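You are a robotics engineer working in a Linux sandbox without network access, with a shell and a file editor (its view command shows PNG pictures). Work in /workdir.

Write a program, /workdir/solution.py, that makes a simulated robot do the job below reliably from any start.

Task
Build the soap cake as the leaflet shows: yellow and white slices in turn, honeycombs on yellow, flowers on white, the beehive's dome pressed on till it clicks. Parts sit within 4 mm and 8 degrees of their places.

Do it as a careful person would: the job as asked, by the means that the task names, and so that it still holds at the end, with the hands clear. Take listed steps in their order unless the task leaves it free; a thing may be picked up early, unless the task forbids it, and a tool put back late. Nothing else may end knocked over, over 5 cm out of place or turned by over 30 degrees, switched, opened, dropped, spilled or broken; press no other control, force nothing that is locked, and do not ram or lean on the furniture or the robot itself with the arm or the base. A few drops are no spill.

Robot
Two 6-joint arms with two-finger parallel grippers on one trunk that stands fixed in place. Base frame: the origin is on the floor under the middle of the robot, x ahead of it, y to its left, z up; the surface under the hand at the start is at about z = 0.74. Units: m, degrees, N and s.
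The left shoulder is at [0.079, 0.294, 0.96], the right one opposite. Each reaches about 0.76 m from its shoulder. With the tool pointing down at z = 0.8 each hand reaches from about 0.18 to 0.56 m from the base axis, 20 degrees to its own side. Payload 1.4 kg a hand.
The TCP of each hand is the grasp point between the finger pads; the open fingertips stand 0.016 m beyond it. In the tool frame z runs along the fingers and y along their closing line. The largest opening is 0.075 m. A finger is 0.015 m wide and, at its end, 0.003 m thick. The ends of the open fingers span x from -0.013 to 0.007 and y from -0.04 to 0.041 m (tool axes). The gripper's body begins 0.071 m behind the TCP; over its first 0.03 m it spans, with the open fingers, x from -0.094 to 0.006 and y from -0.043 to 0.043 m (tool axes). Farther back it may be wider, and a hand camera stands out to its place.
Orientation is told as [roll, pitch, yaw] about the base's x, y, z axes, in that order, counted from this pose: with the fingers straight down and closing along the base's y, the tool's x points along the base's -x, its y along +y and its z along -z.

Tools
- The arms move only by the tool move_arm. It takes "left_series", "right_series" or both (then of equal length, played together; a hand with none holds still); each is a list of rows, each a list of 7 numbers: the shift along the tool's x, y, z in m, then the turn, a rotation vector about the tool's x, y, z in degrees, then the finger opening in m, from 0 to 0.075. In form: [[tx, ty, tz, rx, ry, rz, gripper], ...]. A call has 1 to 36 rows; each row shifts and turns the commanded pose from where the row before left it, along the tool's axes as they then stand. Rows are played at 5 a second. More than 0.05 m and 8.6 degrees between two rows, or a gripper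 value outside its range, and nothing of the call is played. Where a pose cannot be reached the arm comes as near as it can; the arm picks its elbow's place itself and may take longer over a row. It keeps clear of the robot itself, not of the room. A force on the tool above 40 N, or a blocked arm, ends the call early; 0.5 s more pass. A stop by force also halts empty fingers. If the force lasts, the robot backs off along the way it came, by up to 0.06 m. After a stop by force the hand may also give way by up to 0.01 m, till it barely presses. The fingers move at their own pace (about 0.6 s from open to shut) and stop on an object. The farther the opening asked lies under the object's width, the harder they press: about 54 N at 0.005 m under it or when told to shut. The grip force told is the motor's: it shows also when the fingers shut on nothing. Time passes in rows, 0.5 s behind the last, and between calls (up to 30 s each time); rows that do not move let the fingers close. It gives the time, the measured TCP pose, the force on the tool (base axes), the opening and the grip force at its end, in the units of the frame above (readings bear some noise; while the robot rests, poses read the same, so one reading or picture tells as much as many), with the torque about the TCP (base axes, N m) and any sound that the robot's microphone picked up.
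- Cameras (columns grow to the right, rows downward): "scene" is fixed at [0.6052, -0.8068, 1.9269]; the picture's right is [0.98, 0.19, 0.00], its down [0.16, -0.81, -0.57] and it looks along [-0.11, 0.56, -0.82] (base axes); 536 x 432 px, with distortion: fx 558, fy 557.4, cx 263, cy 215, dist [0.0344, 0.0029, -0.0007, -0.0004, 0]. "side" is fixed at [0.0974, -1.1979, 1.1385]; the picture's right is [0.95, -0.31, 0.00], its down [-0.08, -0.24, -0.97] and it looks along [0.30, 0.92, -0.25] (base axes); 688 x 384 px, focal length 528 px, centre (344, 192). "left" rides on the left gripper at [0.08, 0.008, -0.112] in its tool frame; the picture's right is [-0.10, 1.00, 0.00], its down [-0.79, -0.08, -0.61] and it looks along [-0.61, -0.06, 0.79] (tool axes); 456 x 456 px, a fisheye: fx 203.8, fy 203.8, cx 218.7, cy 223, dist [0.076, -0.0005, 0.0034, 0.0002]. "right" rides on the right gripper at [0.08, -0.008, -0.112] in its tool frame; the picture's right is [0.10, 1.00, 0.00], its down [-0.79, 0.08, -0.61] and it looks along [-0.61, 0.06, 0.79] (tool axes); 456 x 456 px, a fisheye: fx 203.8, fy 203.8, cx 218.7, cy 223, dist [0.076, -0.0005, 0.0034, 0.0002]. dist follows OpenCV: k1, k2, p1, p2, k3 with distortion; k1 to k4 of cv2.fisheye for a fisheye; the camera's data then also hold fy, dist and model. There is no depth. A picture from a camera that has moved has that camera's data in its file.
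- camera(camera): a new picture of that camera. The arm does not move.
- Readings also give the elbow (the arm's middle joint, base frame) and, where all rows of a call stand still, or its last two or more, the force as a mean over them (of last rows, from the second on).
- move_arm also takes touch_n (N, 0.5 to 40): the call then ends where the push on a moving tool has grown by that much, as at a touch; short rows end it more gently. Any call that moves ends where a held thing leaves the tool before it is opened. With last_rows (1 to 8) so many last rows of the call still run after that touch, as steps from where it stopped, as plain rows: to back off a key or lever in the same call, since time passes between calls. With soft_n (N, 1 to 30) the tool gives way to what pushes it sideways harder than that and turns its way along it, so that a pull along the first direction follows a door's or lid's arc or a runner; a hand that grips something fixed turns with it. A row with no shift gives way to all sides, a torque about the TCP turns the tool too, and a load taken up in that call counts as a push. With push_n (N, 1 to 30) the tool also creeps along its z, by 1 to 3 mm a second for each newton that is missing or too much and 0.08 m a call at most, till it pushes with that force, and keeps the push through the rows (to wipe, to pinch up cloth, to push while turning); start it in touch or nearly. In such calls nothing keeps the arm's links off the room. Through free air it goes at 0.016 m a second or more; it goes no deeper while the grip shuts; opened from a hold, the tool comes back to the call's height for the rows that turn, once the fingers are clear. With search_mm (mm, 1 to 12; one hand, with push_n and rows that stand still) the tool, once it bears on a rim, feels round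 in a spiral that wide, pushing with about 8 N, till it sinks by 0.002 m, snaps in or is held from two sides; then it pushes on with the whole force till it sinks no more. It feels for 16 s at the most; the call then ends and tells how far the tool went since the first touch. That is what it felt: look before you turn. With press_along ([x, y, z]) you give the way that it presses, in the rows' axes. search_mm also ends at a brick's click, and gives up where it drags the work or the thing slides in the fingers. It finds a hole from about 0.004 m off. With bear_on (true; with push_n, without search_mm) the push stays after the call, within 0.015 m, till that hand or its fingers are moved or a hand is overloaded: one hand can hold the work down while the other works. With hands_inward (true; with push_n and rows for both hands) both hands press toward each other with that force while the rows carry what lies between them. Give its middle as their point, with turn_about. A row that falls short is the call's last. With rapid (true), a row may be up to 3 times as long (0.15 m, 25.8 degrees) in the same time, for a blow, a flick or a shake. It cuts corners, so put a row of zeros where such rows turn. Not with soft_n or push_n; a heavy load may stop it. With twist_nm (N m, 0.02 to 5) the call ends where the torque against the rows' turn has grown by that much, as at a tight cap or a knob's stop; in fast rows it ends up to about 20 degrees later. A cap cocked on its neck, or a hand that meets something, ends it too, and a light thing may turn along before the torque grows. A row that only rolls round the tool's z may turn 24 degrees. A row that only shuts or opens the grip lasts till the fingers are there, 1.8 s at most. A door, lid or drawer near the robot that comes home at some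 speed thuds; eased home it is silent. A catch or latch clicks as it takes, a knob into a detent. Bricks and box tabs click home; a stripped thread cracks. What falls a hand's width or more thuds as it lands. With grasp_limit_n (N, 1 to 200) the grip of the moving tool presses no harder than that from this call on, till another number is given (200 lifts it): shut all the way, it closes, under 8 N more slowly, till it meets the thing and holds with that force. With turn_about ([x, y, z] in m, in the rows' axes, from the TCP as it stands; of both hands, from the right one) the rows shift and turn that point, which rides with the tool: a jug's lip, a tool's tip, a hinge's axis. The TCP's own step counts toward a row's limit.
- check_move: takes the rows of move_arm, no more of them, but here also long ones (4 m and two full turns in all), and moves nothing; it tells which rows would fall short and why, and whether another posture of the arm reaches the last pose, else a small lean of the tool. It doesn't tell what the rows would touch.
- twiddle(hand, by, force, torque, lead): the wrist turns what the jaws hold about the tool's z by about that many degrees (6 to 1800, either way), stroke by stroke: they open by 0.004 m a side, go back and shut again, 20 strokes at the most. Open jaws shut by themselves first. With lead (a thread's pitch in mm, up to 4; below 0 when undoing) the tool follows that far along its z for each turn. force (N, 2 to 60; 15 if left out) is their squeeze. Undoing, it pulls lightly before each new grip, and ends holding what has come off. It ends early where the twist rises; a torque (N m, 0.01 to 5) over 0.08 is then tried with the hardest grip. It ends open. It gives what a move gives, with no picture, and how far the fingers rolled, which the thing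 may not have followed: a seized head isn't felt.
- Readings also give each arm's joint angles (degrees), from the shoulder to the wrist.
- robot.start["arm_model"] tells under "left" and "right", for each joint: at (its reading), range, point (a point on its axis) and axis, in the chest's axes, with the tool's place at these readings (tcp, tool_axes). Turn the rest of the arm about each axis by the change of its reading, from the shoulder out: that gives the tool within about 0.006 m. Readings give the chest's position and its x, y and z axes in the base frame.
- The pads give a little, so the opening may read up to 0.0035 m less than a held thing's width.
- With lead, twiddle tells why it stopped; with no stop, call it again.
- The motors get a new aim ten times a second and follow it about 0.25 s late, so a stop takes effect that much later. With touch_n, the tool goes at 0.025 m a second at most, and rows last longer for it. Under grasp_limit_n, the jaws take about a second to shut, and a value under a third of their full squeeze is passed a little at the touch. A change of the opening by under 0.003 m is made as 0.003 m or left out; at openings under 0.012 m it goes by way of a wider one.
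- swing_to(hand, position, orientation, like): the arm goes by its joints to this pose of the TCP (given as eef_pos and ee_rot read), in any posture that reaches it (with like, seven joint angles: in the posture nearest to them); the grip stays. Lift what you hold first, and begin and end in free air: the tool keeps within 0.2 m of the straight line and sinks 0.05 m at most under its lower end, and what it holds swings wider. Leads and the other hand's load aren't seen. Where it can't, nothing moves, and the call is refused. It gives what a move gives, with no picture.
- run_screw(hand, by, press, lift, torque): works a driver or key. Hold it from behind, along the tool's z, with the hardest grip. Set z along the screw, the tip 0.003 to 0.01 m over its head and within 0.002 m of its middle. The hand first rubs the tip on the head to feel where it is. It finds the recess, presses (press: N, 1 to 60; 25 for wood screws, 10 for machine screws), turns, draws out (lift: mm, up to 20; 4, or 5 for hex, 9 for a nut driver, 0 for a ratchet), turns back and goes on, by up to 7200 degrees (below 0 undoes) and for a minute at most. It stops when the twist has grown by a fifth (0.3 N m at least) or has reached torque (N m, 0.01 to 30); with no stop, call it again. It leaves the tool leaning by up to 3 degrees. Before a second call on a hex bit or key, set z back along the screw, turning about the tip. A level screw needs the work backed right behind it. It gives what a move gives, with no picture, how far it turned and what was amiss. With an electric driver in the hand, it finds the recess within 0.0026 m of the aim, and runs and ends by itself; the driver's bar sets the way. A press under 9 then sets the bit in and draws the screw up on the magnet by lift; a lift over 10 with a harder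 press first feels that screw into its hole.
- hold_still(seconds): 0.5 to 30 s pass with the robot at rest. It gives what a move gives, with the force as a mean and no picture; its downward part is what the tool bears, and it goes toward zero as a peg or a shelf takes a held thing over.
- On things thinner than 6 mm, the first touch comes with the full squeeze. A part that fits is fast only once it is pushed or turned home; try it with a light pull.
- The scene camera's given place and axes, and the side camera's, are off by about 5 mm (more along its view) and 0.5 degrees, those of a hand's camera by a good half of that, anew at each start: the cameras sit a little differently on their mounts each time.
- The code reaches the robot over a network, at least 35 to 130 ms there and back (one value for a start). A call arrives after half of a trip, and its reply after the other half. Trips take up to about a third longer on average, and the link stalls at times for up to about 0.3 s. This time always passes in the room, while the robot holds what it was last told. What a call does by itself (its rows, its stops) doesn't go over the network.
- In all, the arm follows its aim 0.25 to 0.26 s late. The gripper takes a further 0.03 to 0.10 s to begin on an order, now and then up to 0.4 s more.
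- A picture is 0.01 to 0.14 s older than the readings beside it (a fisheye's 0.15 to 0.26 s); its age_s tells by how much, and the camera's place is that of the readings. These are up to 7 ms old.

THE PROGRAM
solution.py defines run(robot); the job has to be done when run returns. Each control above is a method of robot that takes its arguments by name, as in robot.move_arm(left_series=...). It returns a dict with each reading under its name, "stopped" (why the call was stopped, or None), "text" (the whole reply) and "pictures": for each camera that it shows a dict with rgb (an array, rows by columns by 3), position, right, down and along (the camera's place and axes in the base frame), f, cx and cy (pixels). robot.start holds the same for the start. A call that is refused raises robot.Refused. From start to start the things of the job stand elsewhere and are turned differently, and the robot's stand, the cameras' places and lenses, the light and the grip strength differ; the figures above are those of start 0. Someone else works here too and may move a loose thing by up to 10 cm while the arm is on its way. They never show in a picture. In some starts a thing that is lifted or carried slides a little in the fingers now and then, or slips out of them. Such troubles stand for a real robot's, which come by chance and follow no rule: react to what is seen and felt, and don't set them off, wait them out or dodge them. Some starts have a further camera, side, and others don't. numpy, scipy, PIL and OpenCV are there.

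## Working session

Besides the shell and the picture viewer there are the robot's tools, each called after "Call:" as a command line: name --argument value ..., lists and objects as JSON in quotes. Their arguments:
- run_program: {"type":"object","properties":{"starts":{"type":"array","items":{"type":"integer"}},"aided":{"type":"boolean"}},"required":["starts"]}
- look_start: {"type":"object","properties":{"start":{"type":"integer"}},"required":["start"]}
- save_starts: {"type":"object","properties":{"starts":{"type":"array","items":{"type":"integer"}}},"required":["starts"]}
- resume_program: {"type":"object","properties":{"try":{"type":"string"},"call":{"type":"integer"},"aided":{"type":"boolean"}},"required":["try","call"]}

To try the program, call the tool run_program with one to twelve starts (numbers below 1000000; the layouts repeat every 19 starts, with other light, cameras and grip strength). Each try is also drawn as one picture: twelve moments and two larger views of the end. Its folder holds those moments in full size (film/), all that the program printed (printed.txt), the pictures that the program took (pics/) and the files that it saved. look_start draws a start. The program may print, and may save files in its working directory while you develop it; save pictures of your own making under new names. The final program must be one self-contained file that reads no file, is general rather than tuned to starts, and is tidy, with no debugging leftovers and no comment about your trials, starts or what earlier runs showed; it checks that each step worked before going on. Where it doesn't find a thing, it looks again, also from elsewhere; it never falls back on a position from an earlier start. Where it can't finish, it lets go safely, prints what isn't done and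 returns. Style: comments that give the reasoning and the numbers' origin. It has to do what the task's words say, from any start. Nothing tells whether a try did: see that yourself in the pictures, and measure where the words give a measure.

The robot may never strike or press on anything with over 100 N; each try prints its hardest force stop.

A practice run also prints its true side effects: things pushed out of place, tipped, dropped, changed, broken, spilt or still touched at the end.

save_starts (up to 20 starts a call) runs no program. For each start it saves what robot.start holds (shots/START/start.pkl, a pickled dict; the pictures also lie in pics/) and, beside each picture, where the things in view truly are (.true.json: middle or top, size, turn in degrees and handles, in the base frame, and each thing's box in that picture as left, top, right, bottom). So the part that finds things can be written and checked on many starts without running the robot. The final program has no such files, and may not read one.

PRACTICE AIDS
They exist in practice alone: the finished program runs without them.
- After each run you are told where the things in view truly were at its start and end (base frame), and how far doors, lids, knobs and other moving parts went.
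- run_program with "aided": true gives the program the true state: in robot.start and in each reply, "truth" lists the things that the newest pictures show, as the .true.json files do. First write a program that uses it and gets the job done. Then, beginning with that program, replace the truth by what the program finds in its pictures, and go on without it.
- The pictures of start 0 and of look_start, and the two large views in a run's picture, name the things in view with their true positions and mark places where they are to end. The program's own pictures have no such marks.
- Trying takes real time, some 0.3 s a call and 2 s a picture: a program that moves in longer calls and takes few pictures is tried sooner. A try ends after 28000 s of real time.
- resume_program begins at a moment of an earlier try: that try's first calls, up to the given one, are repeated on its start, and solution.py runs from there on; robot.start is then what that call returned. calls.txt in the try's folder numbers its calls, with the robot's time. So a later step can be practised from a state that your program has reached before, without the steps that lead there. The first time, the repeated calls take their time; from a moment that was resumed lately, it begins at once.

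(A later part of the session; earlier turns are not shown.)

```bash
cd /workdir && cat src/23_kinds* src/24_gripper* src/25_holds* src/30_view* src/35_topmap*
```

```text
class Kind:
    """A kind of thing: how many there are, the turn (degrees) after which one looks the same,
    the outline and height (mm) of its top face, and that face's tint. A tint is the logarithm of
    red over green and of green over blue, less the same for the grey table."""

    def __init__(self, name, count, shape, period, rim, top, tint):
        self.name, self.count, self.shape, self.period = name, count, shape, period * DEG
        self.rim, self.top, self.tint = rim * MM, top * MM, np.array(tint)
        self.inner, self.outer = length(self.rim).min(), length(shape.points[:, :2]).max()

    def likeness(self, tints):
        """From 0 to 1. Glare bleaches a tint down to half; its hue stays within 4 degrees."""
        share = np.clip(tints @ self.tint / (self.tint @ self.tint), 0.55, 1.25)
        off = length(tints - share[..., None] * self.tint) / (0.02 + 0.05 * length(self.tint))
        return np.exp(-0.5 * off ** 2).astype(np.float32)


def traced(corners, count=36):
    """Points evenly along a polygon."""
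    corners = np.vstack([corners, corners[:1]])
    way = np.r_[0, np.cumsum(length(np.diff(corners, axis=0)))]
    at = (np.arange(count) + 0.5) / count * way[-1]
    return np.stack([np.interp(at, way, corners[:, axis]) for axis in (0, 1)], 1)


WEDGE = traced(SHAPES["slice"].corners[0][::2, :2] / MM)
HONEY = (0.33, 0.63)
PLATE = Kind("plate", 1, SHAPES["plate"], 45, circle(64) * 89, 19, (-0.02, -0.02))
YELLOW = Kind("yellow slice", 4, SHAPES["slice"], 360, WEDGE, 40.4, (0.18, 0.82))
WHITE = Kind("white slice", 4, SHAPES["slice"], 360, WEDGE, 40.4, (0.06, 0.12))
HIVE = Kind("hive base", 1, SHAPES["hive"], 0, circle(24) * 25, 60, HONEY)
BIG_RING = Kind("big ring", 1, SHAPES["big"], 0, circle(24) * 23, 14, HONEY)
SMALL_RING = Kind("small ring", 1, SHAPES["small"], 0, circle(24) * 18, 14, HONEY)
DOME = Kind("dome", 1, SHAPES["dome"], 0, circle(24) * 13.5, 11, HONEY)
COMB = Kind("honeycomb", 4, SHAPES["comb"], 60, circle(24) * 15.5, 13.5, (0.33, 0.38))
FLOWER = Kind("flower", 4, SHAPES["flower"], 45, circle(24) * 15, 13, (0.49, -0.09))
LEAFLET = Kind("leaflet", 1, SHAPES["leaflet"], 360, circle(24) * 10, 260, (0.03, 0.05))
PARTS = [YELLOW, WHITE, HIVE, BIG_RING, SMALL_RING, DOME, COMB, FLOWER]     # the leaflet's order


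# The gripper, in tool axes and mm: the task's figures, refined with pictures of the own fingers
# and of the other hand. Each cross-section of a finger is (z, x of its back edge, thickness).
FINGER = [(15.0, -4.4, 2.6), (5.0, -14.4, 4.2), (-12.0, -25.9, 7.0), (-40.0, -45.3, 18.7),
          (-52.0, -70.0, 24.0), (-60.0, -97.0, 26.0), (-71.0, -97.0, 26.0)]
FINGER_FRONT = 6.2
CAMERA = [(90.0, -104.0), (103.0, -121.0), (83.0, -136.5), (70.0, -119.5)]      # x and z


@functools.lru_cache(maxsize=None)
def finger_outline(opening):
    """The edges of both fingers that the own camera sees against what lies behind."""
    shape, near = Shape(), FINGER[:4]
    for side in (1, -1):
        corners = ([(back, 0, z) for z, back, _ in near[::-1]] + [(FINGER_FRONT, 0, near[0][0])]
                   + [(FINGER_FRONT, thick, z) for z, _, thick in near])
        corners = [(x, side * (opening / 2 + y), z) for x, y, z in corners]
        for start, end in zip(corners, corners[1:]):
            shape.line(start, end)
    return shape.done()


class Solid:
    """Blocks between pairs of like cross-sections, with points all along their edges."""

    def __init__(self, pairs):
        pairs = [np.array(pair, float) * MM for pair in pairs]
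        self.blocks = Blocks.around([np.vstack(pair) for pair in pairs])
        ends = [(np.vstack([one, other, one]),
                 np.vstack([np.roll(one, 1, 0), np.roll(other, 1, 0), other]))
                for one, other in pairs]
        self.skin = np.vstack([np.linspace(start, end, int(length(end - start) / (7 * MM)) + 2)
                               for starts, stops in ends for start, end in zip(starts, stops)])


def oblong(x_range, y_range, z):
    return [(x_range[i], y_range[j], z) for i, j in ((0, 0), (1, 0), (1, 1), (0, 1))]


@functools.lru_cache(maxsize=None)
def gripper(opening, with_camera=True):
    pairs = []
    for side in (1, -1):
        sections = [oblong((back, FINGER_FRONT), side * (opening / 2 + np.array([0, thick])), z)
                    for z, back, thick in FINGER]
        pairs += zip(sections, sections[1:])
    pairs.append([oblong((-95, 8), (-57, 57), z) for z in (-71, -100)])                 # rails
    pairs.append([oblong((-74, -14), (-30, 30), z) for z in (-100, -270)])              # wrist
    if with_camera:
        pairs.append([[(x, y, z) for x, z in CAMERA] for y in (-22, 22)])
        pairs.append([oblong((-14, 80), (-14, 14), z) for z in (-114, -126)])           # its stalk
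    return Solid(pairs)


PINCH = np.array([0.5, 0, 10]) * MM     # where the axis of a held part crosses the pads


class Hold:
    """One way to hold a part: the tool's pose in the part's frame. The fingers close on a `width`
    about `middle` and reach down to `floor` (all mm). `cost` ranks it among the others."""

    def __init__(self, heading, tilt, width, floor, middle=0.0, cost=0.0):
        axes = tool_axes(heading * DEG, tilt * DEG)
        tip = np.array([[x, 0, FINGER[0][0] + 0.5] for x in (FINGER[0][1], FINGER_FRONT)]) * MM
        height = floor * MM - ((tip - PINCH) @ axes[2]).min()
        self.tool = pose([middle * MM, 0, height] - axes @ PINCH, axes)
        self.width, self.floor, self.cost = width * MM, floor * MM, cost
        self.camera_height = carry(self.tool, [(x * MM, 0, z * MM) for x, z in CAMERA])[:, 2].min()


def holds(headings, width, floor, middle=0.0, cost=0.0):
    """Holds at all tilts at which the hand's camera would clear a mat. Parts lie up to 0.71 m from
    an arm's base, which takes a tilt of 54 degrees and, for flat parts, a higher hold."""
    tilts = [*range(-32, 49, 8), 52, 56, 60]
    choices = [Hold(heading, tilt, width, floor + rise, middle, cost + rise) for heading in headings
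               for tilt, rise in [(tilt, 0) for tilt in tilts] + [(54, 2.5)]]
    return [hold for hold in choices if hold.camera_height > MAT + MM]


# Honeycombs are best held by their flats, flowers by two pairs of petals, and slices by their two
# ends or, as that works from every side, by the peg. The fingertips stay 3 mm over what is below.
ANY_HEADING = range(0, 360, 15)
SLICE_HOLDS = (holds((90, 270), 55, 24, middle=-3.5) + holds((90, 270), 55, 31, -3.5, cost=0.3)
               + holds(ANY_HEADING, 6.1, 43, cost=1.0))
HOLDS = {YELLOW: SLICE_HOLDS, WHITE: SLICE_HOLDS,
         HIVE: holds(ANY_HEADING, 54, 44) + holds(ANY_HEADING, 5.8, 68, cost=0.5),
         BIG_RING: holds(ANY_HEADING, 48, 3), SMALL_RING: holds(ANY_HEADING, 38, 3),
         DOME: holds(ANY_HEADING, 27, 4),
         COMB: (holds(range(0, 360, 60), 29.6, 3) + holds(range(30, 360, 60), 34, 3, cost=4.5)
                + holds(range(15, 360, 30), 33, 3, cost=6)),
         FLOWER: (holds(np.arange(22.5, 360, 45), 30.5, 3) + holds(range(0, 360, 45), 32, 3, cost=2)
                  + holds(np.arange(11.25, 360, 22.5), 32, 3, cost=5))}


# ---------------------------------------------------------------------------------------------
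# Pictures from the hand cameras
# ---------------------------------------------------------------------------------------------

class View:
    """One fisheye picture, with maps of its edges. It is used up before its hand moves on."""
    ZOOM = 2        # edges are looked up in an enlarged picture, to find them between pixels

    def __init__(self, picture, hand):
        self.rgb, self.hand = picture["rgb"], hand
        self.focal = np.array([picture["f"], picture["fy"]])
        self.centre = np.array([picture["cx"], picture["cy"]])
        self.bulge = np.r_[picture["dist"][3::-1], 1.0]
        image = self.rgb.astype(np.float32) / 255
        self.colour = cv2.GaussianBlur(image, (0, 0), 0.8)
        # The lens leaves the corners black; their border is no edge of any thing.
        lit = cv2.GaussianBlur(image.max(2), (0, 0), 1.0) > 0.035
        spans = cv2.convexHull(np.argwhere(lit)[:, ::-1].astype(np.int32))
        self.lit = cv2.erode(cv2.fillConvexPoly(np.zeros(lit.shape, np.uint8), spans, 1),
                             np.ones((11, 11), np.uint8), borderValue=0)
        large = cv2.resize(image, None, fx=self.ZOOM, fy=self.ZOOM, interpolation=cv2.INTER_CUBIC)
        large = cv2.GaussianBlur(large, (0, 0), 0.6 * self.ZOOM)
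        across = cv2.Sobel(large, cv2.CV_32F, 1, 0, scale=self.ZOOM / 8)
        down = cv2.Sobel(large, cv2.CV_32F, 0, 1, scale=self.ZOOM / 8)
        gold = (large[..., 0] - large[..., 2]) / (large.sum(2) + 0.1)
        gold = cv2.GaussianBlur(gold, (0, 0), self.ZOOM) - cv2.blur(gold, (31, 31))
        self.maps = np.dstack([(across * across).sum(2), (across * down).sum(2),
                               (down * down).sum(2), gold])
        # Most of a picture is bare table, so the median slope is the camera's grain.
        slopes = np.sqrt(self.maps[::4, ::4, 0] + self.maps[::4, ::4, 2])
        self.grain = max(2.0 * np.median(slopes[self.lit[::2, ::2] > 0]), 0.008)

    def tints(self):
        """Each pixel's tint. The table, which is grey and fills most of the view, is the zero."""
        tints = -np.diff(np.log(self.colour + 0.01), axis=2)
        grid = np.mgrid[0.2:0.66:0.01, -0.5:0.5:0.01, TABLE:1].reshape(3, -1).T
        pixels = self.project(grid)
        samples = self.look_up(tints, pixels)
        grey = (self.shows(pixels) & (pixels[:, 1] < 200) & (length(samples) < 0.15)
                & (self.look_up(self.colour, pixels)[:, 1] > 0.2))
        if grey.sum() > 100:
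            self.hand.grey = np.median(samples[grey], 0)
        return tints - self.hand.grey

    @property
    def frame(self):
        return self.hand.camera

    @property
    def eye(self):
        return self.frame[:3, 3]

    def project(self, points):
        local = (points - self.eye) @ self.frame[:3, :3]
        off_axis = length(local[..., :2]) + 1e-12
        angle = np.arctan2(off_axis, local[..., 2])
        radius = angle * np.polyval(self.bulge, angle ** 2)
        return local[..., :2] * (radius / off_axis)[..., None] * self.focal + self.centre

    def sight(self, pixels):
        plane = (pixels - self.centre) / self.focal
        radius = length(plane) + 1e-12
        angle = radius
        for _ in range(10):
            angle = radius / np.polyval(self.bulge, angle ** 2)
        local = np.concatenate([plane * (np.sin(angle) / radius)[..., None],
                                np.cos(angle)[..., None]], -1)
        return local @ self.frame[:3, :3].T

    def on_level(self, pixels, height):
        sight = self.sight(pixels)
        return self.eye + sight * ((height - self.eye[2]) / np.minimum(sight[..., 2:], -1e-6))

    def shows(self, pixels):
        return self.look_up(self.lit, pixels, cv2.INTER_NEAREST) > 0

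    @staticmethod
    def look_up(image, pixels, method=cv2.INTER_LINEAR):
        grid = pixels.astype(np.float32).reshape(len(pixels), -1, 2)
        values = cv2.remap(image, grid, None, method)
        return values.reshape(pixels.shape[:-1] + image.shape[2:])

    def strength(self, pixels, normals, ridge):
        """How clear an edge with this normal (or a gold ridge) is at each pixel; 1 is faint."""
        xx, xy, yy, gold = np.moveaxis(self.look_up(self.maps, (pixels + 0.5) * self.ZOOM - 0.5),
                                       -1, 0)
        nx, ny = normals.astype(np.float32).T[..., None]
        across = np.maximum(xx * nx * nx + 2 * xy * nx * ny + yy * ny * ny, 0)
        step = np.sqrt(across) - 0.7 * np.sqrt(np.maximum(xx + yy - across, 0))
        return np.maximum(np.where(ridge[:, None], gold / 0.025, step / self.grain), 0)


class Outline:
    """The edge samples of a shape that a view should show."""
    WORTH = 10      # the errors of one edge's samples go together: so many count as independent
    BLUR = 0.25     # pixels, the error of such a sample

    def __init__(self, view, shape, frame, others=None):
        self.view, self.shape = view, shape
        eye = carry(inverse(frame), view.eye)
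        toward = unit(eye - shape.points)
        facing = np.stack([(toward * shape.left).sum(1), (toward * shape.right).sum(1)])
        count = (facing > 0).sum(0)
        keep = np.where(shape.need == 0, count == 1, count >= shape.need)
        keep &= (shape.need == 0) | (facing.max(0) > 0.12)      # not on a face seen edge-on
        self.take(np.flatnonzero(keep), frame)
        self.whole = self.weights.sum()
        keep = view.shows(self.pixels) if len(self.index) else np.zeros(0, bool)
        if shape.blocks is not None:
            hidden = shape.blocks.hide(eye, self.points, 0.3 * MM)
            keep &= ~(hidden & (self.own[:, None] != np.arange(hidden.shape[1]))).any(1)
        if others is not None:
            keep &= ~others.hide(view.eye, carry(frame, self.points), 1.2 * MM).any(1)
        self.take(self.index[keep], frame)
        self.size = self.weights.sum()      # length in pixels

    def take(self, index, frame):
        self.index, self.points = index, self.shape.points[index]
        self.ridge, self.own = self.shape.ridge[index], self.shape.own[index]
        self.place(frame)

    def place(self, frame):
        self.world = carry(frame, self.points)
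        self.pixels = self.view.project(self.world)
        steps = self.view.project(self.world + self.shape.steps[self.index] @ frame[:3, :3].T)
        steps -= self.pixels
        self.weights = np.minimum(length(steps), 4.0)
        self.normals = unit(steps[:, ::-1] * [-1, 1])

    def scores(self, shifts):
        """Share of the outline that meets an edge, for each shift in the picture."""
        some = slice(None, None, 1 + len(self.index) // 200)
        strength = self.view.strength(self.pixels[some, None] + shifts, self.normals[some],
                                      self.ridge[some])
        return self.weights[some] @ (strength / (1 + strength)) / self.weights[some].sum()

    def gaps(self, reach):
        """Distance (pixels) from each sample to the likeliest edge, and how clear that is."""
        steps = np.arange(-np.ceil(2.5 * reach + 1), np.ceil(2.5 * reach + 1) + 0.1, 0.5)
        strength = self.view.strength(
            self.pixels[:, None] + self.normals[:, None] * steps[:, None], self.normals, self.ridge)
        before, here, after = strength[:, :-2], strength[:, 1:-1], strength[:, 2:]
        clear = ((here > before) & (here >= after)) * here ** 2 / (1 + here ** 2)
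        best = (clear * np.exp(-0.5 * (steps[1:-1] / reach) ** 2)).argmax(1)
        pick = np.arange(len(best)), best
        bend = np.minimum(before[pick] - 2 * here[pick] + after[pick], -1e-6)
        between = np.clip(0.25 * (before[pick] - after[pick]) / bend, -0.25, 0.25)
        return steps[best + 1] + between, clear[pick]

    def rates(self, origin):
        """Pixels that each sample moves along its normal for a twist at the origin."""
        moved = self.view.project(self.world[:, None] + np.eye(3) * 1e-5) - self.pixels[:, None]
        slope = (moved * self.normals[:, None]).sum(-1) / 1e-5
        return np.hstack([np.cross(self.world - origin, slope), slope])


class Fit:
    """Lays a shape over a picture, starting from a pose with a known doubt (6 x 6 covariance).
    Gives the twist to the best pose, what the picture tells about it, and a score from 0 to 1."""

    def __init__(self, view, shape, frame, doubt, others=None, period=2 * np.pi):
        self.view, self.shape, self.start, self.others = view, shape, frame, others
        self.doubt = doubt + np.diag([0.2 * DEG] * 3 + [0.2 * MM] * 3) ** 2
        self.twist, self.score, self.size, self.share = np.zeros(6), 0.0, 0.0, 0.0
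        self.frame, self.oddness = frame, 0.0
        outline = Outline(view, shape, frame, others)
        if outline.size > 20:
            self.search(outline, period)
            self.refine()

    def search(self, outline, period):
        """Tries all shifts in the picture, and turns about the vertical, within the doubt."""
        view, middle = self.view, outline.world.mean(0)
        rates = (view.project(middle + np.eye(3) * 1e-5) - view.project(middle)).T / 1e-5
        rates = rates @ lever(middle - self.start[:3, 3])[3:]
        spread = rates @ self.doubt @ rates.T + 0.5 * np.eye(2)
        reach = np.minimum(np.ceil(3.5 * np.sqrt(np.diag(spread))), 22)
        shifts = np.stack(np.meshgrid(*(np.arange(-r, r + 1) for r in reach)), -1).reshape(-1, 2)
        oddness = (shifts @ np.linalg.inv(spread) * shifts).sum(1)
        shifts, oddness = shifts[oddness < 14], oddness[oddness < 14]
        yaw_doubt = np.sqrt(self.doubt[2, 2])
        yaw_step = min(9 * DEG, 6 / np.ptp(outline.pixels, axis=0).max())   # 3 pixels at the rim
        count = int(min(3 * yaw_doubt, period / 2) / yaw_step + 0.4)
        best = -1.0
        for yaw in np.arange(-count, count + 1) * yaw_step:
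            twist = np.r_[0, 0, yaw, 0, 0, 0]
            turned = outline if yaw == 0 else Outline(view, self.shape, nudged(self.start, twist),
                                                      self.others)
            if turned.size < 20:
                continue
            scores = turned.scores(shifts) - 0.006 * (oddness + (yaw / yaw_doubt) ** 2)
            if scores.max() > best:
                best = scores.max()
                self.twist = twist + self.doubt @ rates.T @ np.linalg.solve(
                    spread - 0.4 * np.eye(2), shifts[scores.argmax()])

    def paint(self, kind):
        """How well the inside of the outline has the kind's tint."""
        middle = self.outline.pixels.mean(0)
        inside = middle + (self.outline.pixels - middle) * np.array([0.45, 0.8])[:, None, None]
        return kind.likeness(self.view.look_up(self.view.tints, inside)).mean()

    def refine(self):
        prior = np.linalg.inv(self.doubt)
        for step, reach in enumerate((2.0, 1.5, 1.2, 1.0, 0.8, 0.8, 0.8)):
            self.frame = nudged(self.start, self.twist)
            if step in (0, 3):
                outline = Outline(self.view, self.shape, self.frame, self.others)
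                if outline.size < 20:
                    return
            outline.place(self.frame)
            gaps, clear = outline.gaps(reach)
            weights = outline.weights * clear / (1 + (gaps / (0.6 * reach)) ** 2) ** 2
            # Long outlines have more independent stretches, about as the root of their length.
            weights *= outline.WORTH / outline.BLUR ** 2 / np.sqrt(150 * outline.size)
            rates = outline.rates(self.frame[:3, 3])
            self.information = rates.T * weights @ rates
            self.pull = rates.T @ (weights * gaps) + self.information @ self.twist
            self.twist = np.linalg.solve(self.information + prior, self.pull)
        self.frame, self.outline = nudged(self.start, self.twist), outline
        self.size, self.share = outline.size, outline.size / outline.whole
        self.score = outline.weights @ (clear * np.exp(-gaps ** 2)) / outline.weights.sum()
        self.oddness = self.twist @ prior @ self.twist


class TopMap:
    """A picture redrawn as a map of one level above the table. A top face on that level has its
    true outline there, wherever it lies, so that it can be looked for by sliding that outline."""
    STEP = 2 * MM

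    def __init__(self, view, level, middle, screens):
        # Only steep sights are of use, and the table reaches about 0.6 m to each side of the plate.
        self.view, self.screens = view, screens
        reach = 1.6 * (view.eye[2] - level)
        xs = np.arange(max(view.eye[0] - reach, 0.12), min(view.eye[0] + reach, 0.88), self.STEP)
        ys = np.arange(view.eye[1] - reach, view.eye[1] + reach, self.STEP)
        self.points = np.stack(np.meshgrid(xs, ys, [level], indexing="ij"), -1)[:, :, 0]
        pixels = view.project(self.points)
        colour = view.look_up(view.colour, pixels)
        self.usable = (view.shows(pixels) & (length(self.points - view.eye) < 1.2 * reach)
                       & (np.abs(self.points[..., 1] - middle) < 0.62))
        self.tints = view.look_up(view.tints, pixels)
        along_x, along_y = (cv2.Sobel(colour, cv2.CV_32F, 1 - axis, axis, scale=1 / 8)
                            for axis in (1, 0))
        self.edges = []
        for x, y in circle(16)[:8].astype(np.float32):
            step = length(along_x * x + along_y * y) - 0.7 * length(along_y * x - along_x * y)
            step = np.maximum(cv2.dilate(step, np.ones((2, 2), np.uint8)), 0) / view.grain
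            self.edges.append(np.pad(step / (1 + step) * self.usable, 60))
        self.edges = np.array(self.edges)

    def likely_places(self, kind, most=6):
        """Middles and yaws of the top faces that match best in tint and outline."""
        likeness = kind.likeness(self.tints)
        if kind is HIVE:    # its top hardly stands out from its side, but its side is tall
            for depth in (0.03, 0.055):
                pixels = self.view.project(self.points - UP * depth)
                likeness *= kind.likeness(self.view.look_up(self.view.tints, pixels))
        likeness = cv2.GaussianBlur(likeness, (0, 0), 0.4 * kind.inner / self.STEP)
        rows, columns = np.nonzero(self.usable & ((likeness > 0.3) | (kind is PLATE)))
        if not len(rows):
            return
        yaws = np.arange(0, 360, 10) * DEG if kind.period > np.pi else [0.0]
        shares = np.zeros((len(yaws), len(rows)), np.float32)
        start = np.ravel_multi_index((0, rows + 60, columns + 60), self.edges.shape)
        for share, yaw in zip(shares, yaws):
            rim = kind.rim @ turn(UP * yaw)[:2, :2].T
            run = np.roll(rim, -1, 0) - np.roll(rim, 1, 0)
            normals = np.round(np.arctan2(-run[:, 0], run[:, 1]) / (np.pi / 8)).astype(int) % 8
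            offsets = np.c_[normals, np.round(rim / self.STEP).astype(int)] @ self.edges.strides
            for offset in offsets // self.edges.itemsize:
                share += self.edges.take(start + offset) / len(rim)
        scores = shares.max(0) * (1 if kind is PLATE else likeness[rows, columns] ** 0.25)
        if kind is HIVE:
            scores = likeness[rows, columns]
        points = self.points[rows, columns]
        while most and scores.max() > 0.3:
            best = scores.argmax()
            scores[length(points - points[best]) < 0.9 * kind.inner] = 0
            inside = points[best] + 8 * MM * unit(points[best] - self.view.eye)
            if not self.screens.hide(self.view.eye, inside[None], MM).any():
                most -= 1
                yield points[best], yaws[shares[:, best].argmax()]
```

```bash
cd /workdir && cat src/40_belief* src/50_hand*
```

```text
# ---------------------------------------------------------------------------------------------
# What is believed about the arms and the things: one Kalman filter over all of them
# ---------------------------------------------------------------------------------------------

class Belief:
    """The joint covariance. Each member owns a slot of it and takes its own corrections."""

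    def __init__(self):
        self.covariance, self.members = np.zeros((0, 0)), []

    def add(self, member, doubt):
        member.slot = slice(len(self.covariance), len(self.covariance) + len(doubt))
        self.covariance = block_diag(self.covariance, doubt)
        self.members.append(member)

    def rates(self, member, own):
        """Rates over the whole state, from those over one member's slot."""
        result = np.zeros((len(own), len(self.covariance)))
        result[:, member.slot] = own
        return result

    def doubt(self, rates):
        return rates @ self.covariance @ rates.T

    def restate(self, member, rates, noise):
        """The member's errors become these sums of the present errors, and some noise."""
        self.covariance[member.slot] = rates @ self.covariance
        self.covariance[:, member.slot] = self.covariance @ rates.T
        self.covariance[member.slot, member.slot] += noise

    def loosen(self, member, noise):
        self.covariance[member.slot, member.slot] += noise

    def fuse(self, rates, information, pull):
        """Takes in a measurement given as its information and information times its value."""
        cross = self.covariance @ rates.T
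        gain = cross @ np.linalg.inv(np.eye(len(rates)) + information @ rates @ cross)
        self.covariance -= gain @ information @ cross.T
        self.covariance = (self.covariance + self.covariance.T) / 2
        step = gain @ pull
        for member in self.members:
            member.correct(step[member.slot])

    def insist(self, rates, gaps, deviations):
        """Takes in that these sums of errors equal the gaps."""
        weights = np.ones(len(rates)) / np.square(deviations)
        self.fuse(rates, np.diag(weights), weights * gaps)


class Linkage:
    """Where an arm truly is, given its readings. Each joint is off by a fixed angle, by giving
    under its load, by play toward the side it last came from, and by a rest that changes as it
    turns. The arm's base and the camera on the hand are off by a twist each."""
    JOINTS, REST, BASE, MOUNT = slice(0, 24), slice(18, 24), slice(24, 30), slice(30, 36)
    REST_SIZE = 0.12 * DEG      # what stays unexplained when many pictures of the plate are fitted

    def __init__(self, belief, start, side):
        self.belief, self.side = belief, side
        model, picture = start["arm_model"][side], start["pictures"][side]
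        chest = pose(start["chest position"], squared(start["chest axes"]))
        self.told_base = chest @ pose([*model["point"][0][:2], 0])
        told_tool = pose(start[side + "_eef_pos"], chest[:3, :3] @ squared(model["tool_axes"]))
        self.told_mount = inverse(told_tool) @ self.told_camera(picture)
        self.figures, self.came_from = np.zeros(36), np.zeros(6)
        self.angles = backward(inverse(self.told_base) @ told_tool)
        # The task gives 2 to 6 degrees for the whole arm, and 3 mm and 0.3 degrees for the camera.
        joints = np.r_[[2.0] * 6, 0, 0.2, 0.3, 0.8, 0.8, 0, [0.1] * 6, [0.12] * 6] * DEG
        belief.add(self, block_diag(np.diag(joints ** 2), spread(0.6, 3), spread(0.4, 3)))
        self.refresh()

    @staticmethod
    def told_camera(picture):
        return pose(picture["position"], squared([picture[k] for k in ("right", "down", "along")]))

    def joint_rates(self, angles):
        loads = weight_torques(*forward(angles))
        return np.hstack([np.eye(6), np.diag(loads), np.diag(self.came_from), np.eye(6)])

    def refresh(self):
        joint_rates = self.joint_rates(self.angles)
        tool, points, axes = forward(self.angles + joint_rates @ self.figures[self.JOINTS])
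        self.base = nudged(self.told_base, self.figures[self.BASE])
        self.mount = nudged(self.told_mount, self.figures[self.MOUNT])
        self.tool = self.base @ tool
        self.camera = self.tool @ self.mount
        twists = twist_axes(self.base[:3, :3]) @ joint_twists(points, axes, tool[:3, 3])
        self.own_rates = np.hstack([twists @ joint_rates,
                                    lever(self.tool[:3, 3] - self.base[:3, 3]), np.zeros((6, 6))])

    def correct(self, step):
        self.figures += step
        self.refresh()

    def take_reading(self, told_tool):
        angles = backward(inverse(self.told_base) @ told_tool)
        moved, self.angles = angles - self.angles, angles
        self.came_from = np.clip(self.came_from + moved / (0.15 * DEG), -1, 1)
        kept = np.ones(36)
        kept[self.REST] = np.exp(-np.abs(moved) / (15 * DEG)
                                 - 0.05 * np.minimum(np.abs(moved) / (0.3 * DEG), 1))
        self.figures *= kept
        self.belief.restate(self, self.belief.rates(self, np.diag(kept)),
                            np.diag((1 - kept ** 2) * self.REST_SIZE ** 2))
        self.refresh()

    def tool_rates(self, at):
        """Twist of a point that rides on the tool, for each error of the state."""
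        return self.belief.rates(self, lever(at - self.tool[:3, 3]) @ self.own_rates)

    def camera_rates(self, at):
        mount = np.zeros((6, 36))
        mount[:, self.MOUNT] = lever(at - self.camera[:3, 3]) @ twist_axes(self.tool[:3, :3])
        return self.tool_rates(at) + self.belief.rates(self, mount)

    def told_for(self, tool):
        """The pose that the robot will read when the tool truly has this pose."""
        true = angles = backward(inverse(self.base) @ tool)
        for _ in range(2):
            angles = true - self.joint_rates(angles) @ self.figures[self.JOINTS]
        return self.told_base @ forward(angles)[0]

    def slack(self, tools):
        """Least angle that any joint has left to its stop; below zero out of reach."""
        angles = backward(inverse(self.base) @ tools) - self.figures[:6]
        # Near the stretched arm the elbow hardly moves the hand: 12 degrees are its last 3 mm.
        low = JOINT_LOW + [0, 0, 12 * DEG, 0, 0, 0]
        return np.minimum(angles - low, JOINT_HIGH - angles).min(-1)


class Thing:
    """A thing of the job. While a hand holds it, its pose is kept in the tool's frame."""

    def __init__(self, belief, kind, frame, doubt):
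        self.belief, self.kind, self.local, self.holder = belief, kind, frame, None
        self.trust = 0      # pictures that showed it again, less those that should have
        self.seen = None    # the last view that showed it
        self.seated, self.clicked = False, False
        belief.add(self, doubt)

    @property
    def frame(self):
        return self.local if self.holder is None else self.holder.tool @ self.local

    @property
    def position(self):
        return self.frame[:3, 3]

    def correct(self, step):
        self.local = nudged(self.local, step)

    def rates(self):
        if self.holder is None:
            return self.belief.rates(self, np.eye(6))
        return (self.belief.rates(self, twist_axes(self.holder.tool[:3, :3]))
                + self.holder.tool_rates(self.position))

    def loosen(self, noise):
        """It may have moved by itself, by this much (in base axes)."""
        axes = twist_axes(np.eye(3) if self.holder is None else self.holder.tool[:3, :3])
        self.belief.loosen(self, axes.T @ noise @ axes)

    def pass_to(self, holder, noise):
        """From now on it rides with this hand (None: it stands), give or take the noise."""
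        frame, rates = self.frame, self.rates()
        if holder is not None:
            rates = twist_axes(holder.tool[:3, :3].T) @ (rates - holder.tool_rates(self.position))
            frame = inverse(holder.tool) @ frame
        self.local, self.holder = frame, holder
        self.belief.restate(self, rates, noise)


class Swell:
    """The share by which a kind of thing looks larger than its shape, and so nearer than it is.
    Without it, many like pictures of one thing would make a wrong distance seem certain."""

    def __init__(self, belief, kind):
        self.share = 0.0
        belief.add(self, np.eye(1) * (0.15 * MM / kind.inner) ** 2)

    def correct(self, step):
        self.share += step[0]


# ---------------------------------------------------------------------------------------------
# Moving one hand. All poses here are true ones; the linkage turns them into commands.
# ---------------------------------------------------------------------------------------------

class Setback(Exception):
    """A step did not work out."""


class Jam(Setback):
    """The load can't get to its seat as it is held."""


def eased(strides):
    """Shares of a way that is so many full strides long, with two shorter ones at each end."""
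    count = int(strides) + 3 if strides > 1 else 1 + int(3 * strides)
    steps = np.minimum(np.minimum(np.arange(count), np.arange(count)[::-1]) + 1, 3)
    return np.cumsum(steps) / steps.sum()


def straight(start, end, pace=30 * MM):
    """Poses along a straight line, at most `pace` and 7 degrees apart."""
    twist = twist_between(start, end)
    strides = max(length(twist[3:]) / pace, length(twist[:3]) / (7 * DEG))
    return [nudged(start, twist * share) for share in eased(strides)]


def drawn_back(tool, base, fold):
    """The pose, drawn toward the arm's base until the elbow is folded at least that much."""
    inward = unit((base - tool)[:3, 3] * [1, 1, 0])
    while backward(inverse(base) @ tool)[2] < JOINT_LOW[2] + max(fold, DEG):
        tool = shifted(tool, inward * MM)
    return tool


class Hand(Linkage):
    # N m per radian: the joints' lag behind their command against the force read, when pressing.
    STIFFNESS = np.array([300, 330, 250, 20, 14, 8])

    def __init__(self, belief, robot, side):
        super().__init__(belief, robot.start, side)
        self.robot, self.sign = robot, 1 if side == "left" else -1
        self.opening, self.load, self.hold = OPEN, None, None
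        self.command, self.lead = None, np.zeros(3)
        self.grey = np.zeros(2, np.float32)     # the tint that its camera gives to the table
        self.take_reply(robot.start)

    def take_reply(self, reply):
        rotation = Rotation.from_euler("xyz", reply[self.side + "_ee_rot"], degrees=True)
        self.take_reading(pose(reply[self.side + "_eef_pos"], rotation.as_matrix() @ DOWN))
        self.width, self.reply = reply[self.side + "_width"], reply
        self.push = reply[self.side + "_ft_force"][2]
        self.listen(reply)

    def listen(self, reply):
        """The dome is heard to snap on, and to pop when it comes off again."""
        sounds = str(reply.get("heard"))
        if self.load and self.load.kind is DOME:
            snaps = "snap" in sounds or "click" in sounds
            self.load.clicked = (self.load.clicked or snaps) and "pop" not in sounds

    def restart(self):
        """Rows count from the last command, which isn't told; a swing on the spot sets it."""
        self.command, self.lead = self.told_for(self.tool), np.zeros(3)
        rotation = Rotation.from_matrix(self.command[:3, :3] @ DOWN)
        with contextlib.suppress(self.robot.Refused):
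            self.take_reply(self.robot.swing_to(
                hand=self.side, position=self.command[:3, 3].tolist(),
                orientation=rotation.as_euler("xyz", degrees=True).tolist(),
                like=self.reply[self.side + "_joint angles"]))

    def play(self, commands, rest=2, **options):
        """One row for each command. The joints need two more rows to come to rest."""
        rows = []
        for goal in commands:
            last, goal = self.command, drawn_back(goal, self.told_base, 4 * DEG)
            twist = twist_between(last, goal)
            count = int(max(length(twist[3:]) / (49 * MM), length(twist[:3]) / (8.5 * DEG))) + 1
            for part in range(count):
                command = nudged(last, twist * (part + 1) / count)
                step = twist_between(np.eye(4), inverse(self.command) @ command)
                rows.append([*step[3:].tolist(), *(step[:3] / DEG).tolist(), self.opening])
                self.command = command
        rows += [[0, 0, 0, 0, 0, 0, self.opening]] * rest
        for first in range(0, len(rows), 36):
            self.take_reply(self.robot.move_arm(**{self.side + "_series": rows[first:first + 36]},
                                                **options))
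            if self.reply["stopped"]:
                reason = self.reply["stopped"]
                self.restart()
                raise Setback(f"the {self.side} arm stopped: {reason}")

    def follow(self, way):
        self.lead = np.zeros(3)
        self.play([self.told_for(tool) for tool in way])

    def miss(self, target):
        """The shift that is missing to a tool pose, at the foot of the load or at the fingers."""
        point = PINCH if self.load is None else self.load.local[:3, 3]
        return carry(target, point) - carry(self.tool, point)

    def approach(self, target, learn, pace=15 * MM):
        """Friction keeps the joints some mm behind their command, and by much the same as long as
        the hand keeps going down. So the command leads; a share of each miss is added to that."""
        self.play(straight(self.command, shifted(self.told_for(target), self.lead), pace))
        miss = self.miss(target)
        self.lead = np.clip(self.lead + np.clip(miss, -6 * MM, 6 * MM) * learn, -14 * MM, 14 * MM)
        return miss

    def sink(self, target):
        """Friction leaves the hand high now and then, so it is asked deeper until it is down or
        meets something: in free air the upward force reads 3 N at most. Tells if it is down."""
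        miss = self.approach(target, 0.3, 8 * MM)
        for _ in range(5):
            if miss[2] > -2 * MM or self.push > 7:
                break
            self.lead[2] += 0.4 * max(miss[2], -6 * MM)
            miss = self.approach(target, 0, 8 * MM)
        return miss[2] > -3.5 * MM

    def push_down(self, force):
        """Each joint is asked beyond its reading by its share of a force straight down at the load.
        A command that only lay deeper would bend the soft wrist and push sideways, too."""
        tool, points, axes = forward(self.angles)
        torques = -force * joint_twists(points, axes, carry(tool, self.load.local[:3, 3]))[5]
        command = self.told_base @ forward(self.angles + torques / self.STIFFNESS)[0]
        self.play(straight(self.command, command, 4 * MM), rest=3)

    def rise(self, height):
        self.play(straight(self.command, self.told_for(self.within_reach(raised(self.tool, height)))))

    def set_fingers(self, opening):
        self.opening = opening
        self.play([], rest=4)

    def grips(self):
        """Is the opening that of the hold? The pads give by up to 3.5 mm."""
        return max(self.hold.width - 6.5 * MM, MM) < self.width < self.hold.width + 3 * MM

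    def swing(self, start, end):
        """Poses from start to end by the joints, which is always in reach, on an even slope."""
        first, last = (backward(inverse(self.base) @ tool) for tool in (start, end))
        twists = [twist_between(*(forward(first + (last - first) * (share + ahead))[0]
                                  for ahead in (0, 0.1))) for share in (0, 0.45, 0.9)]
        strides = 10 * max(max(length(twist[3:]) / (42 * MM), length(twist[:3]) / (7.5 * DEG))
                           for twist in twists)
        way = []
        for share in eased(strides):
            tool = self.base @ forward(first + (last - first) * share)[0]
            level = raised(tool, start[2, 3] + (end - start)[2, 3] * share - tool[2, 3])
            way.append(self.within_reach(level))
        return way

    def within_reach(self, tool):
        return drawn_back(tool, self.base, 10 * DEG + self.figures[2])

    def azimuth(self, point):
        return np.arctan2(*(point - self.base[:3, 3])[1::-1])

    def drawn_in(self, azimuth):
        """A pose high over the near part of the table."""
        return self.base @ pose([*polar(0.27, azimuth), 0.02], tool_axes(azimuth, 0))

    def photograph(self):
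        reply = self.robot.camera(camera=self.side)
        picture = reply["pictures"][self.side]
        self.listen(reply)
        self.take_reading(self.told_camera(picture) @ inverse(self.told_mount))
        return View(picture, self)
```

```bash
cd /workdir && cat src/60_scene* src/70_plan*
```

```text
# ---------------------------------------------------------------------------------------------
# Following things in pictures
# ---------------------------------------------------------------------------------------------

def box(*ranges):
    return np.array(list(itertools.product(*ranges)), float)


class Scene:
    GOOD = 0.5      # right fits score 0.55 to 0.95, fits to the wrong edges mostly under 0.4
    SHOVE = spread([4, 4, 8], [4, 4, 3])        # how far a standing thing may get by a touch
    SLIDE = spread(5, [1.5, 1.5, 4])            # a held thing slides mainly downward

    def __init__(self, robot):
        self.belief, self.things, self.mats = Belief(), [], np.zeros((0, 3))
        self.hands = [Hand(self.belief, robot, side) for side in ("left", "right")]
        self.first_plate = 0.0
        self.swells = {kind: Swell(self.belief, kind) for kind in [PLATE] + PARTS}

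    def of_kind(self, kind):
        return [thing for thing in self.things if thing.kind is kind]

    @property
    def middle(self):
        """The table is laid out about the plate, unless that was moved away from the leaflet."""
        middle = self.first_plate
        for leaflet in self.of_kind(LEAFLET):
            middle = np.clip(middle, leaflet.position[1] - 0.03, leaflet.position[1] + 0.03)
        return middle

    def solids(self, but):
        return [thing.kind.shape.blocks.placed(thing.frame)
                for thing in self.things if thing is not but]

    def screens(self, hand, but=None):
        """All that can hide something from this hand's camera."""
        return Blocks.joined(self.solids(but) + [
            gripper(round(other.width / MM), other is not hand).blocks.placed(other.tool)
            for other in self.hands])

    def obstacles(self, but=None):
        """The things, the table, the robot's stand and the two walls (measured in pictures)."""
        feet = [box((0, 0.13), (y - 0.06, y + 0.06), (0.86, 1.0)) for y in (-0.3, 0.3)]
        return Blocks.joined(self.solids(but) + [Blocks.around([
            box((0, 1), (-1, 1), (0.6, TABLE - MM)), box((-0.2, 0.164), (-0.46, 0.46), (0.795, 0.865)),
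            *feet, box((0.91, 1), (-1, 1), (0.6, 1.5)),
            box((0, 1), (self.middle + 0.64, 1), (0.6, 1.5))])])

    def accept(self, fit, rates):
        """Blur and shading shift an edge by a part of a pixel, and alike in every picture. That
        bounds what one fit can tell, most of all about distance, which it takes from size."""
        sight = fit.frame[:3, 3] - fit.view.eye
        pixel, span = length(sight) / fit.view.focal[0], np.ptp(fit.outline.pixels, axis=0).max()
        bias = block_diag(np.eye(3) * (0.4 / span) ** 2,
                          np.eye(3) * (0.15 * pixel) ** 2
                          + np.outer(sight, sight) * (0.3 / span) ** 2)
        damping = np.linalg.inv(np.eye(6) + fit.information @ bias)
        self.belief.fuse(rates, damping @ fit.information, damping @ fit.pull)

    def match_fingers(self, view):
        """The fingers show where the camera sits on the hand."""
        hand = view.hand
        rates = hand.tool_rates(hand.tool[:3, 3]) - hand.camera_rates(hand.tool[:3, 3])
        fit = Fit(view, finger_outline(round(hand.width / MM, 1)), hand.tool,
                  self.belief.doubt(rates))
        if fit.score > 0.65:
            self.accept(fit, rates)

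    def fit(self, view, thing, more=0.0):
        """Fits a thing where it is expected, with some more doubt if asked; changes nothing."""
        swell, toward = self.swells[thing.kind], view.eye - thing.position
        rates = (thing.rates() - view.hand.camera_rates(thing.position)
                 + self.belief.rates(swell, np.r_[0, 0, 0, toward][:, None]))
        fit = Fit(view, thing.kind.shape, shifted(thing.frame, toward * swell.share),
                  self.belief.doubt(rates) + more, self.screens(view.hand, thing), thing.kind.period)
        fit.rates = rates
        return fit

    def follow(self, view, thing):
        """Corrects the belief by a thing's outline; if that isn't there, looks a little around."""
        fit = self.fit(view, thing)
        if fit.share < 0.3:
            return
        if thing.holder or fit.score < 0.6 or fit.oddness > 20:
            more = self.SLIDE if thing.holder else self.SHOVE
            wide = self.fit(view, thing, more)
            margin = 0.15 if thing.seated else -0.02 if fit.oddness > 20 else 0.07
            if wide.share > 0.4 and wide.score > max(fit.score + margin, 0.6):
                thing.loosen(more)
                fit = wide
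        if fit.score > self.GOOD and fit.oddness < 30:
            self.accept(fit, fit.rates)
            thing.trust, thing.seen = min(thing.trust + 1, 4), view
        elif thing.holder:
            self.regain(view, thing, fit.score)
        elif fit.share > 0.6:
            gone = fit.score < 0.3 and (thing.kind is PLATE or fit.paint(thing.kind) < 0.15)
            thing.trust -= 5 if gone else not thing.seated

    def regain(self, view, thing, score):
        """A knock swings a held thing about the line between the pads, maybe far."""
        before, choices = thing.local, []
        for angle in np.r_[-40:0:8, 8:41:8] * DEG:
            thing.local = pose(PINCH, turn([0, angle, 0])) @ pose(-PINCH) @ before
            choices.append((self.fit(view, thing, self.SLIDE), thing.local))
        fit, thing.local = max(choices, key=lambda choice: choice[0].score)
        if fit.share > 0.5 and fit.score > max(score + 0.15, 0.6):
            thing.loosen(self.SLIDE)
            self.accept(fit, fit.rates)
            thing.seen = view
        else:
            thing.local = before

    def ground(self, view, thing):
        """Takes in that a loose thing which doesn't lean stands on the table or on a mat."""
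        around = view.project(thing.position + np.c_[circle(16), np.zeros(16)]
                              * (thing.kind.outer + 4 * MM))
        tints = view.look_up(view.tints, around)[view.shows(around)]
        green, grey = (tints[:, 0] < -0.15).any(), (length(tints) < 0.1).any()
        height = thing.position[2] - TABLE
        gap = MAT * (height > MAT / 2 if green == grey else green) - height
        if lean_of(thing.frame) < 3.5 * DEG and abs(gap) < (1.5 if green == grey else 4) * MM:
            level = flat_pose(thing.position + UP * gap, yaw_of(thing.frame))
            self.belief.insist(thing.rates()[[0, 1, 5]], twist_between(thing.frame, level)[[0, 1, 5]],
                               [0.3 * DEG, 0.3 * DEG, 0.2 * MM])

    def study(self, view):
        """Follows the known things in a picture, and looks for those that are lacking."""
        if view.hand.load is None:
            self.match_fingers(view)
        for thing in sorted(self.things, key=lambda thing: (thing.kind is not PLATE, -thing.trust,
                                                            length(thing.position - view.eye))):
            if length(thing.position - view.eye) < 0.42 and thing.kind is not LEAFLET:
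                self.follow(view, thing)
        self.things = [thing for thing in self.things if thing.trust >= 0 or thing.holder]
        if not self.of_kind(PLATE):
            self.discover(view, [PLATE])
        if self.of_kind(PLATE) and not self.of_kind(LEAFLET):
            self.discover_leaflet(view)
        if self.of_kind(LEAFLET) and self.lacking():
            self.discover(view, self.lacking())
            self.note_mats(view)

    def lacking(self):
        return [kind for kind in PARTS
                if sum(thing.trust > 0 for thing in self.of_kind(kind)) < kind.count]

    def note_mats(self, view):
        """Green places under the camera. A part is not put down across a mat's edge."""
        grid = np.mgrid[-0.2:0.2:0.01, -0.2:0.2:0.01, 0:1].reshape(3, -1).T
        grid += [*view.eye[:2].round(2), TABLE + MAT]
        pixels = view.project(grid)
        green = view.shows(pixels) & (view.look_up(view.tints, pixels)[:, 0] < -0.15)
        self.mats = np.unique(np.vstack([self.mats, grid[green]]).round(3), axis=0)

    def discover_leaflet(self, view):
        """It stands somewhere behind the plate. It matters as an obstacle, and because its
        drawings of the parts must not be taken for parts."""
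        foot, screens = self.of_kind(PLATE)[0].position, self.screens(view.hand)
        starts = [flat_pose(foot + [x, y, 0]) for x in np.arange(0.16, 0.31, 0.035)
                  for y in np.arange(-0.07, 0.08, 0.035)]
        outline = Outline(view, LEAFLET.shape, starts[len(starts) // 2], screens)
        if (outline.points[:, 2] < 0.01).sum() < 110 or length(foot - view.eye) > 0.4:
            return      # less than two thirds of its lower edge are in clear view
        fit = max((Fit(view, LEAFLET.shape, start, spread([0.3, 1, 2], [10, 10, 2]), screens)
                   for start in starts), key=lambda fit: fit.score * fit.size ** 0.7)
        if fit.score > self.GOOD:
            thing = Thing(self.belief, LEAFLET, fit.start, spread(20, 100))
            fit.information, fit.pull = np.eye(6) * 1e6, fit.twist * 1e6
            self.accept(fit, thing.rates() - view.hand.camera_rates(thing.position))
            self.things.append(thing)

    def discover(self, view, kinds):
        screens, maps, found = self.screens(view.hand), {}, []
        for kind in kinds:
            level = TABLE + MAT / 2 + round(kind.top / (20 * MM)) * 20 * MM - 3 * MM
            if level not in maps:
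                maps[level] = TopMap(view, level, self.middle, screens)
            for top, yaw in maps[level].likely_places(kind):
                sight = (top - view.eye) / (top - view.eye)[2]
                foot = top + sight * (TABLE + MAT / 2 + kind.top - level) - UP * kind.top
                # Its height under the camera is in doubt, and with it its place along the sight.
                height = self.belief.doubt(view.hand.camera_rates(foot))[5, 5] + (3 * MM) ** 2
                doubt = spread([4, 4, {0: 0.1, 360: 8}.get(round(kind.period / DEG), 60)],
                               np.array([1, 1, 0]) * (6 if kind in (PLATE, HIVE) else 2.5))
                doubt[3:, 3:] += np.outer(sight, sight) * height
                fit = Fit(view, kind.shape, flat_pose(foot, yaw), doubt, screens, kind.period)
                if fit.score > self.GOOD + 0.05 and fit.share > (0.4 if kind is PLATE else 0.7):
                    paint = 1.0 if kind is PLATE else fit.paint(kind)
                    if paint > 0.4:
                        found.append((fit.score * paint ** 0.3, fit, kind))
        for _, fit, kind in sorted(found, key=lambda entry: -entry[0]):
            if all(length((thing.position - fit.frame[:3, 3])[:2])
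                   > 0.8 * (thing.kind.inner + kind.inner) for thing in self.things):
                # The plate lies flat on the table; the others may lie on a mat or its edge.
                flat = kind is PLATE
                thing = Thing(self.belief, kind, fit.start, spread(
                    [0.02, 0.02, 60] if flat else [5, 5, 60], [50, 50, 9 if flat else 3]))
                self.accept(fit, thing.rates() - view.hand.camera_rates(thing.position))
                if flat:
                    self.belief.insist(thing.rates()[5:], [TABLE - thing.position[2]], 0.1 * MM)
                    thing.local = flat_pose(thing.position,
                                            wrapped(yaw_of(thing.frame), kind.period))
                    if not self.of_kind(LEAFLET):
                        self.first_plate = thing.position[1]
                self.things.append(thing)


# ---------------------------------------------------------------------------------------------
# Planning: which hand takes a part how, where it is put down in between, and on which way
# ---------------------------------------------------------------------------------------------

class Seat:
    """A place for a part: a pose on another seat's part, or with no base on the table. On the way
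    down the part passes gates: at each height (mm) it must be within that play (mm) of its line."""

    def __init__(self, kind, base, local, gates=((0, 5),)):
        self.kind, self.base, self.local, self.part = kind, base, local, None
        self.gates = np.array(gates) * MM

    @property
    def frame(self):
        return self.local if self.base is None else self.base.part.frame @ self.local

    def spins(self):
        """Turns about its axis after which the part sits just as well."""
        step = 30 * DEG if self.base is None else self.kind.period or 15 * DEG
        return [flat_pose((0, 0, 0), yaw) for yaw in np.arange(0, 6.28, step)]

    def misfit(self, thing):
        """How far off a thing is, as a share of the 4 mm and 8 degrees that the task allows."""
        off = inverse(self.frame) @ thing.frame
        yaw = wrapped(yaw_of(off), self.kind.period) if self.kind.period else 0.0
        return max(length(off[:3, 3]) / (4 * MM), np.hypot(yaw, lean_of(off)) / (8 * DEG))

    def take(self, thing):
        """A seated part stands flat on its base; on a peg it has 0.4 mm of play, between the
        plate's ribs 1 mm."""
        base, self.part, thing.seated = self.base.part, thing, True
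        rates = thing.rates() - lever(thing.position - base.position) @ base.rates()
        spin = yaw_of(inverse(self.frame) @ thing.frame)
        gaps = twist_between(thing.frame, self.frame @ flat_pose((0, 0, 0), spin))
        play = (1.5 if self.kind in (YELLOW, WHITE) else 0.4) * MM
        thing.belief.insist(rates, gaps, [0.5 * DEG, 0.5 * DEG, 9, play, play, 0.3 * MM])


def free_spots(scene, kind, count=8):
    """Bare places on the table that both hands reach with ease."""
    grid = np.mgrid[0.24:0.5:0.02, -0.3:0.3:0.02, TABLE:1].reshape(3, -1).T
    reach = np.max([length((grid - hand.base[:3, 3])[:, :2]) for hand in scene.hands], 0)
    solids, spots = Blocks.joined(scene.solids(None)), []
    for spot in grid[np.argsort(reach - 0.5 * grid[:, 0])]:
        if (len(spots) < count and all(length(spot - other) > 0.039 for other in spots)
                and length(scene.mats - spot).min(initial=1) > kind.outer + 15 * MM
                and solids.clearance(spot[None] + 0.012 * UP, 0.1) > kind.outer + 22 * MM):
            spots.append(spot)
    return [Seat(kind, None, flat_pose(spot)) for spot in spots]


def spare(width, at_pick):
    """Opening that leaves room for errors: 6 mm a side to take a part, 4 mm to leave it."""
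    return min(max(width + (12 if at_pick else 8) * MM, 18 * MM), OPEN)


class Plan:
    """The cheapest way of a thing to one of the seats, in up to three carries. A carry needs one
    hold that works at both its ends. Collisions are slow to test, so only the best way is tested,
    till one is found that stands. Gives its cost, and hand, hold and end of its first carry."""
    CARRY = 4.0     # cost of a carry; 1 is about 35 degrees of tilt or a joint 12 degrees from its stop

    def __init__(self, scene, thing, seats, to_come=()):
        self.obstacles, self.thing = Blocks.joined([scene.obstacles(thing), *to_come]), thing
        self.ends = [(seat, spin) for seat in seats + free_spots(scene, thing.kind)
                     for spin in seat.spins()]
        self.frames = np.array([thing.frame] + [seat.frame @ spin for seat, spin in self.ends])
        self.final = np.array([False] + [seat in seats for seat, _ in self.ends])
        self.options = list(itertools.product(scene.hands, HOLDS[thing.kind]))
        self.costs = np.hstack([self.posture_costs(hand, HOLDS[thing.kind]) for hand in scene.hands])
        if thing.holder:
            self.options.append((thing.holder, thing.holder.hold))
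            self.costs = np.hstack([self.costs,
                                    self.posture_costs(thing.holder, [thing.holder.hold])])
            self.costs[0, :-1], self.costs[0, -1] = np.inf, 0
        tested = {(0, len(self.options) - 1)} if thing.holder else set()
        while True:
            self.cost, way = self.cheapest()
            untested = [step for step in way if step not in tested]
            if not untested:
                break
            tested.add(untested[0])
            self.costs[untested[0]] += self.crowding(*untested[0])
        if way:
            self.hand, self.hold = self.options[way[0][1]]
            self.seat, self.spin = self.ends[way[1][0] - 1]

    def posture_costs(self, hand, holds):
        tools = self.frames[:, None] @ np.array([hold.tool for hold in holds])
        slack = hand.slack(tools) / DEG
        tilt = (np.pi - lean_of(tools)) / DEG
        # A tilted hand's camera sees flatly, and so judges badly how far out a peg is.
        costs = ((tilt / 35) ** 2 + self.final[:, None] * (tilt / 26) ** 4
                 + np.maximum(28 - slack, 0) / 12 + [hold.cost for hold in holds])
        return np.where(slack > 1, costs, np.inf)

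    def cheapest(self):
        to_go = np.where(self.final, 0, np.inf)
        for _ in range(3):
            onward = self.costs[1:] + to_go[1:, None]
            totals = self.costs + onward.min(0) + self.CARRY
            to_go = np.where(self.final, 0, totals.min(1))
        way, place = [], 0
        while to_go[0] < np.inf and not self.final[place]:
            option = totals[place].argmin()
            way.append((place, option))
            place = onward[:, option].argmin() + 1
            way.append((place, option))
        return to_go[0], way

    def crowding(self, place, option):
        """No hold that touches anything; a cost for one that comes within 8 mm of a neighbour."""
        hold, frame = self.options[option][1], self.frames[place]
        body = gripper(round(spare(hold.width, not self.final[place]) / MM))
        if self.obstacles.gap_to(body, frame @ hold.tool) < 1.5 * MM:
            return np.inf
        gap = self.obstacles.gap_to(body, raised(frame @ hold.tool, 5 * MM))
        return max(8 - gap / MM, 0) ** 2 / 8


def route(scene, hand, goal):
    """Poses that take a hand straight up, across at the lowest free height, and straight down."""
    obstacles, start = scene.obstacles(hand.load), hand.tool
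    body = gripper(round(max(hand.width, hand.opening) / MM))

    def free(way, room):
        return all(obstacles.gap_to(body, tool) > room and (
            hand.load is None or obstacles.gap_to(hand.load.kind.shape, tool @ hand.load.local) > room)
                   for one, other in zip(way, way[1:]) for tool in straight(one, other, 40 * MM))

    inner = [hand.drawn_in(hand.azimuth(tool[:3, 3])) for tool in (start, goal)]
    for room, stops in itertools.product((14 * MM, 5 * MM), ([], inner[:1], inner[1:], inner)):
        for height in np.arange(min(start[2, 3], goal[2, 3]), 1.0, 15 * MM):
            tops = [hand.within_reach(raised(tool, max(height - tool[2, 3], 0)))
                    for tool in (start, *stops, goal)]
            across = [tool for ends in zip(tops, tops[1:]) for tool in hand.swing(*ends)]
            if free(tops[:1] + across, room):
                return straight(start, tops[0]) + across + straight(tops[-1], goal)
    raise Setback("there is no free way")
```

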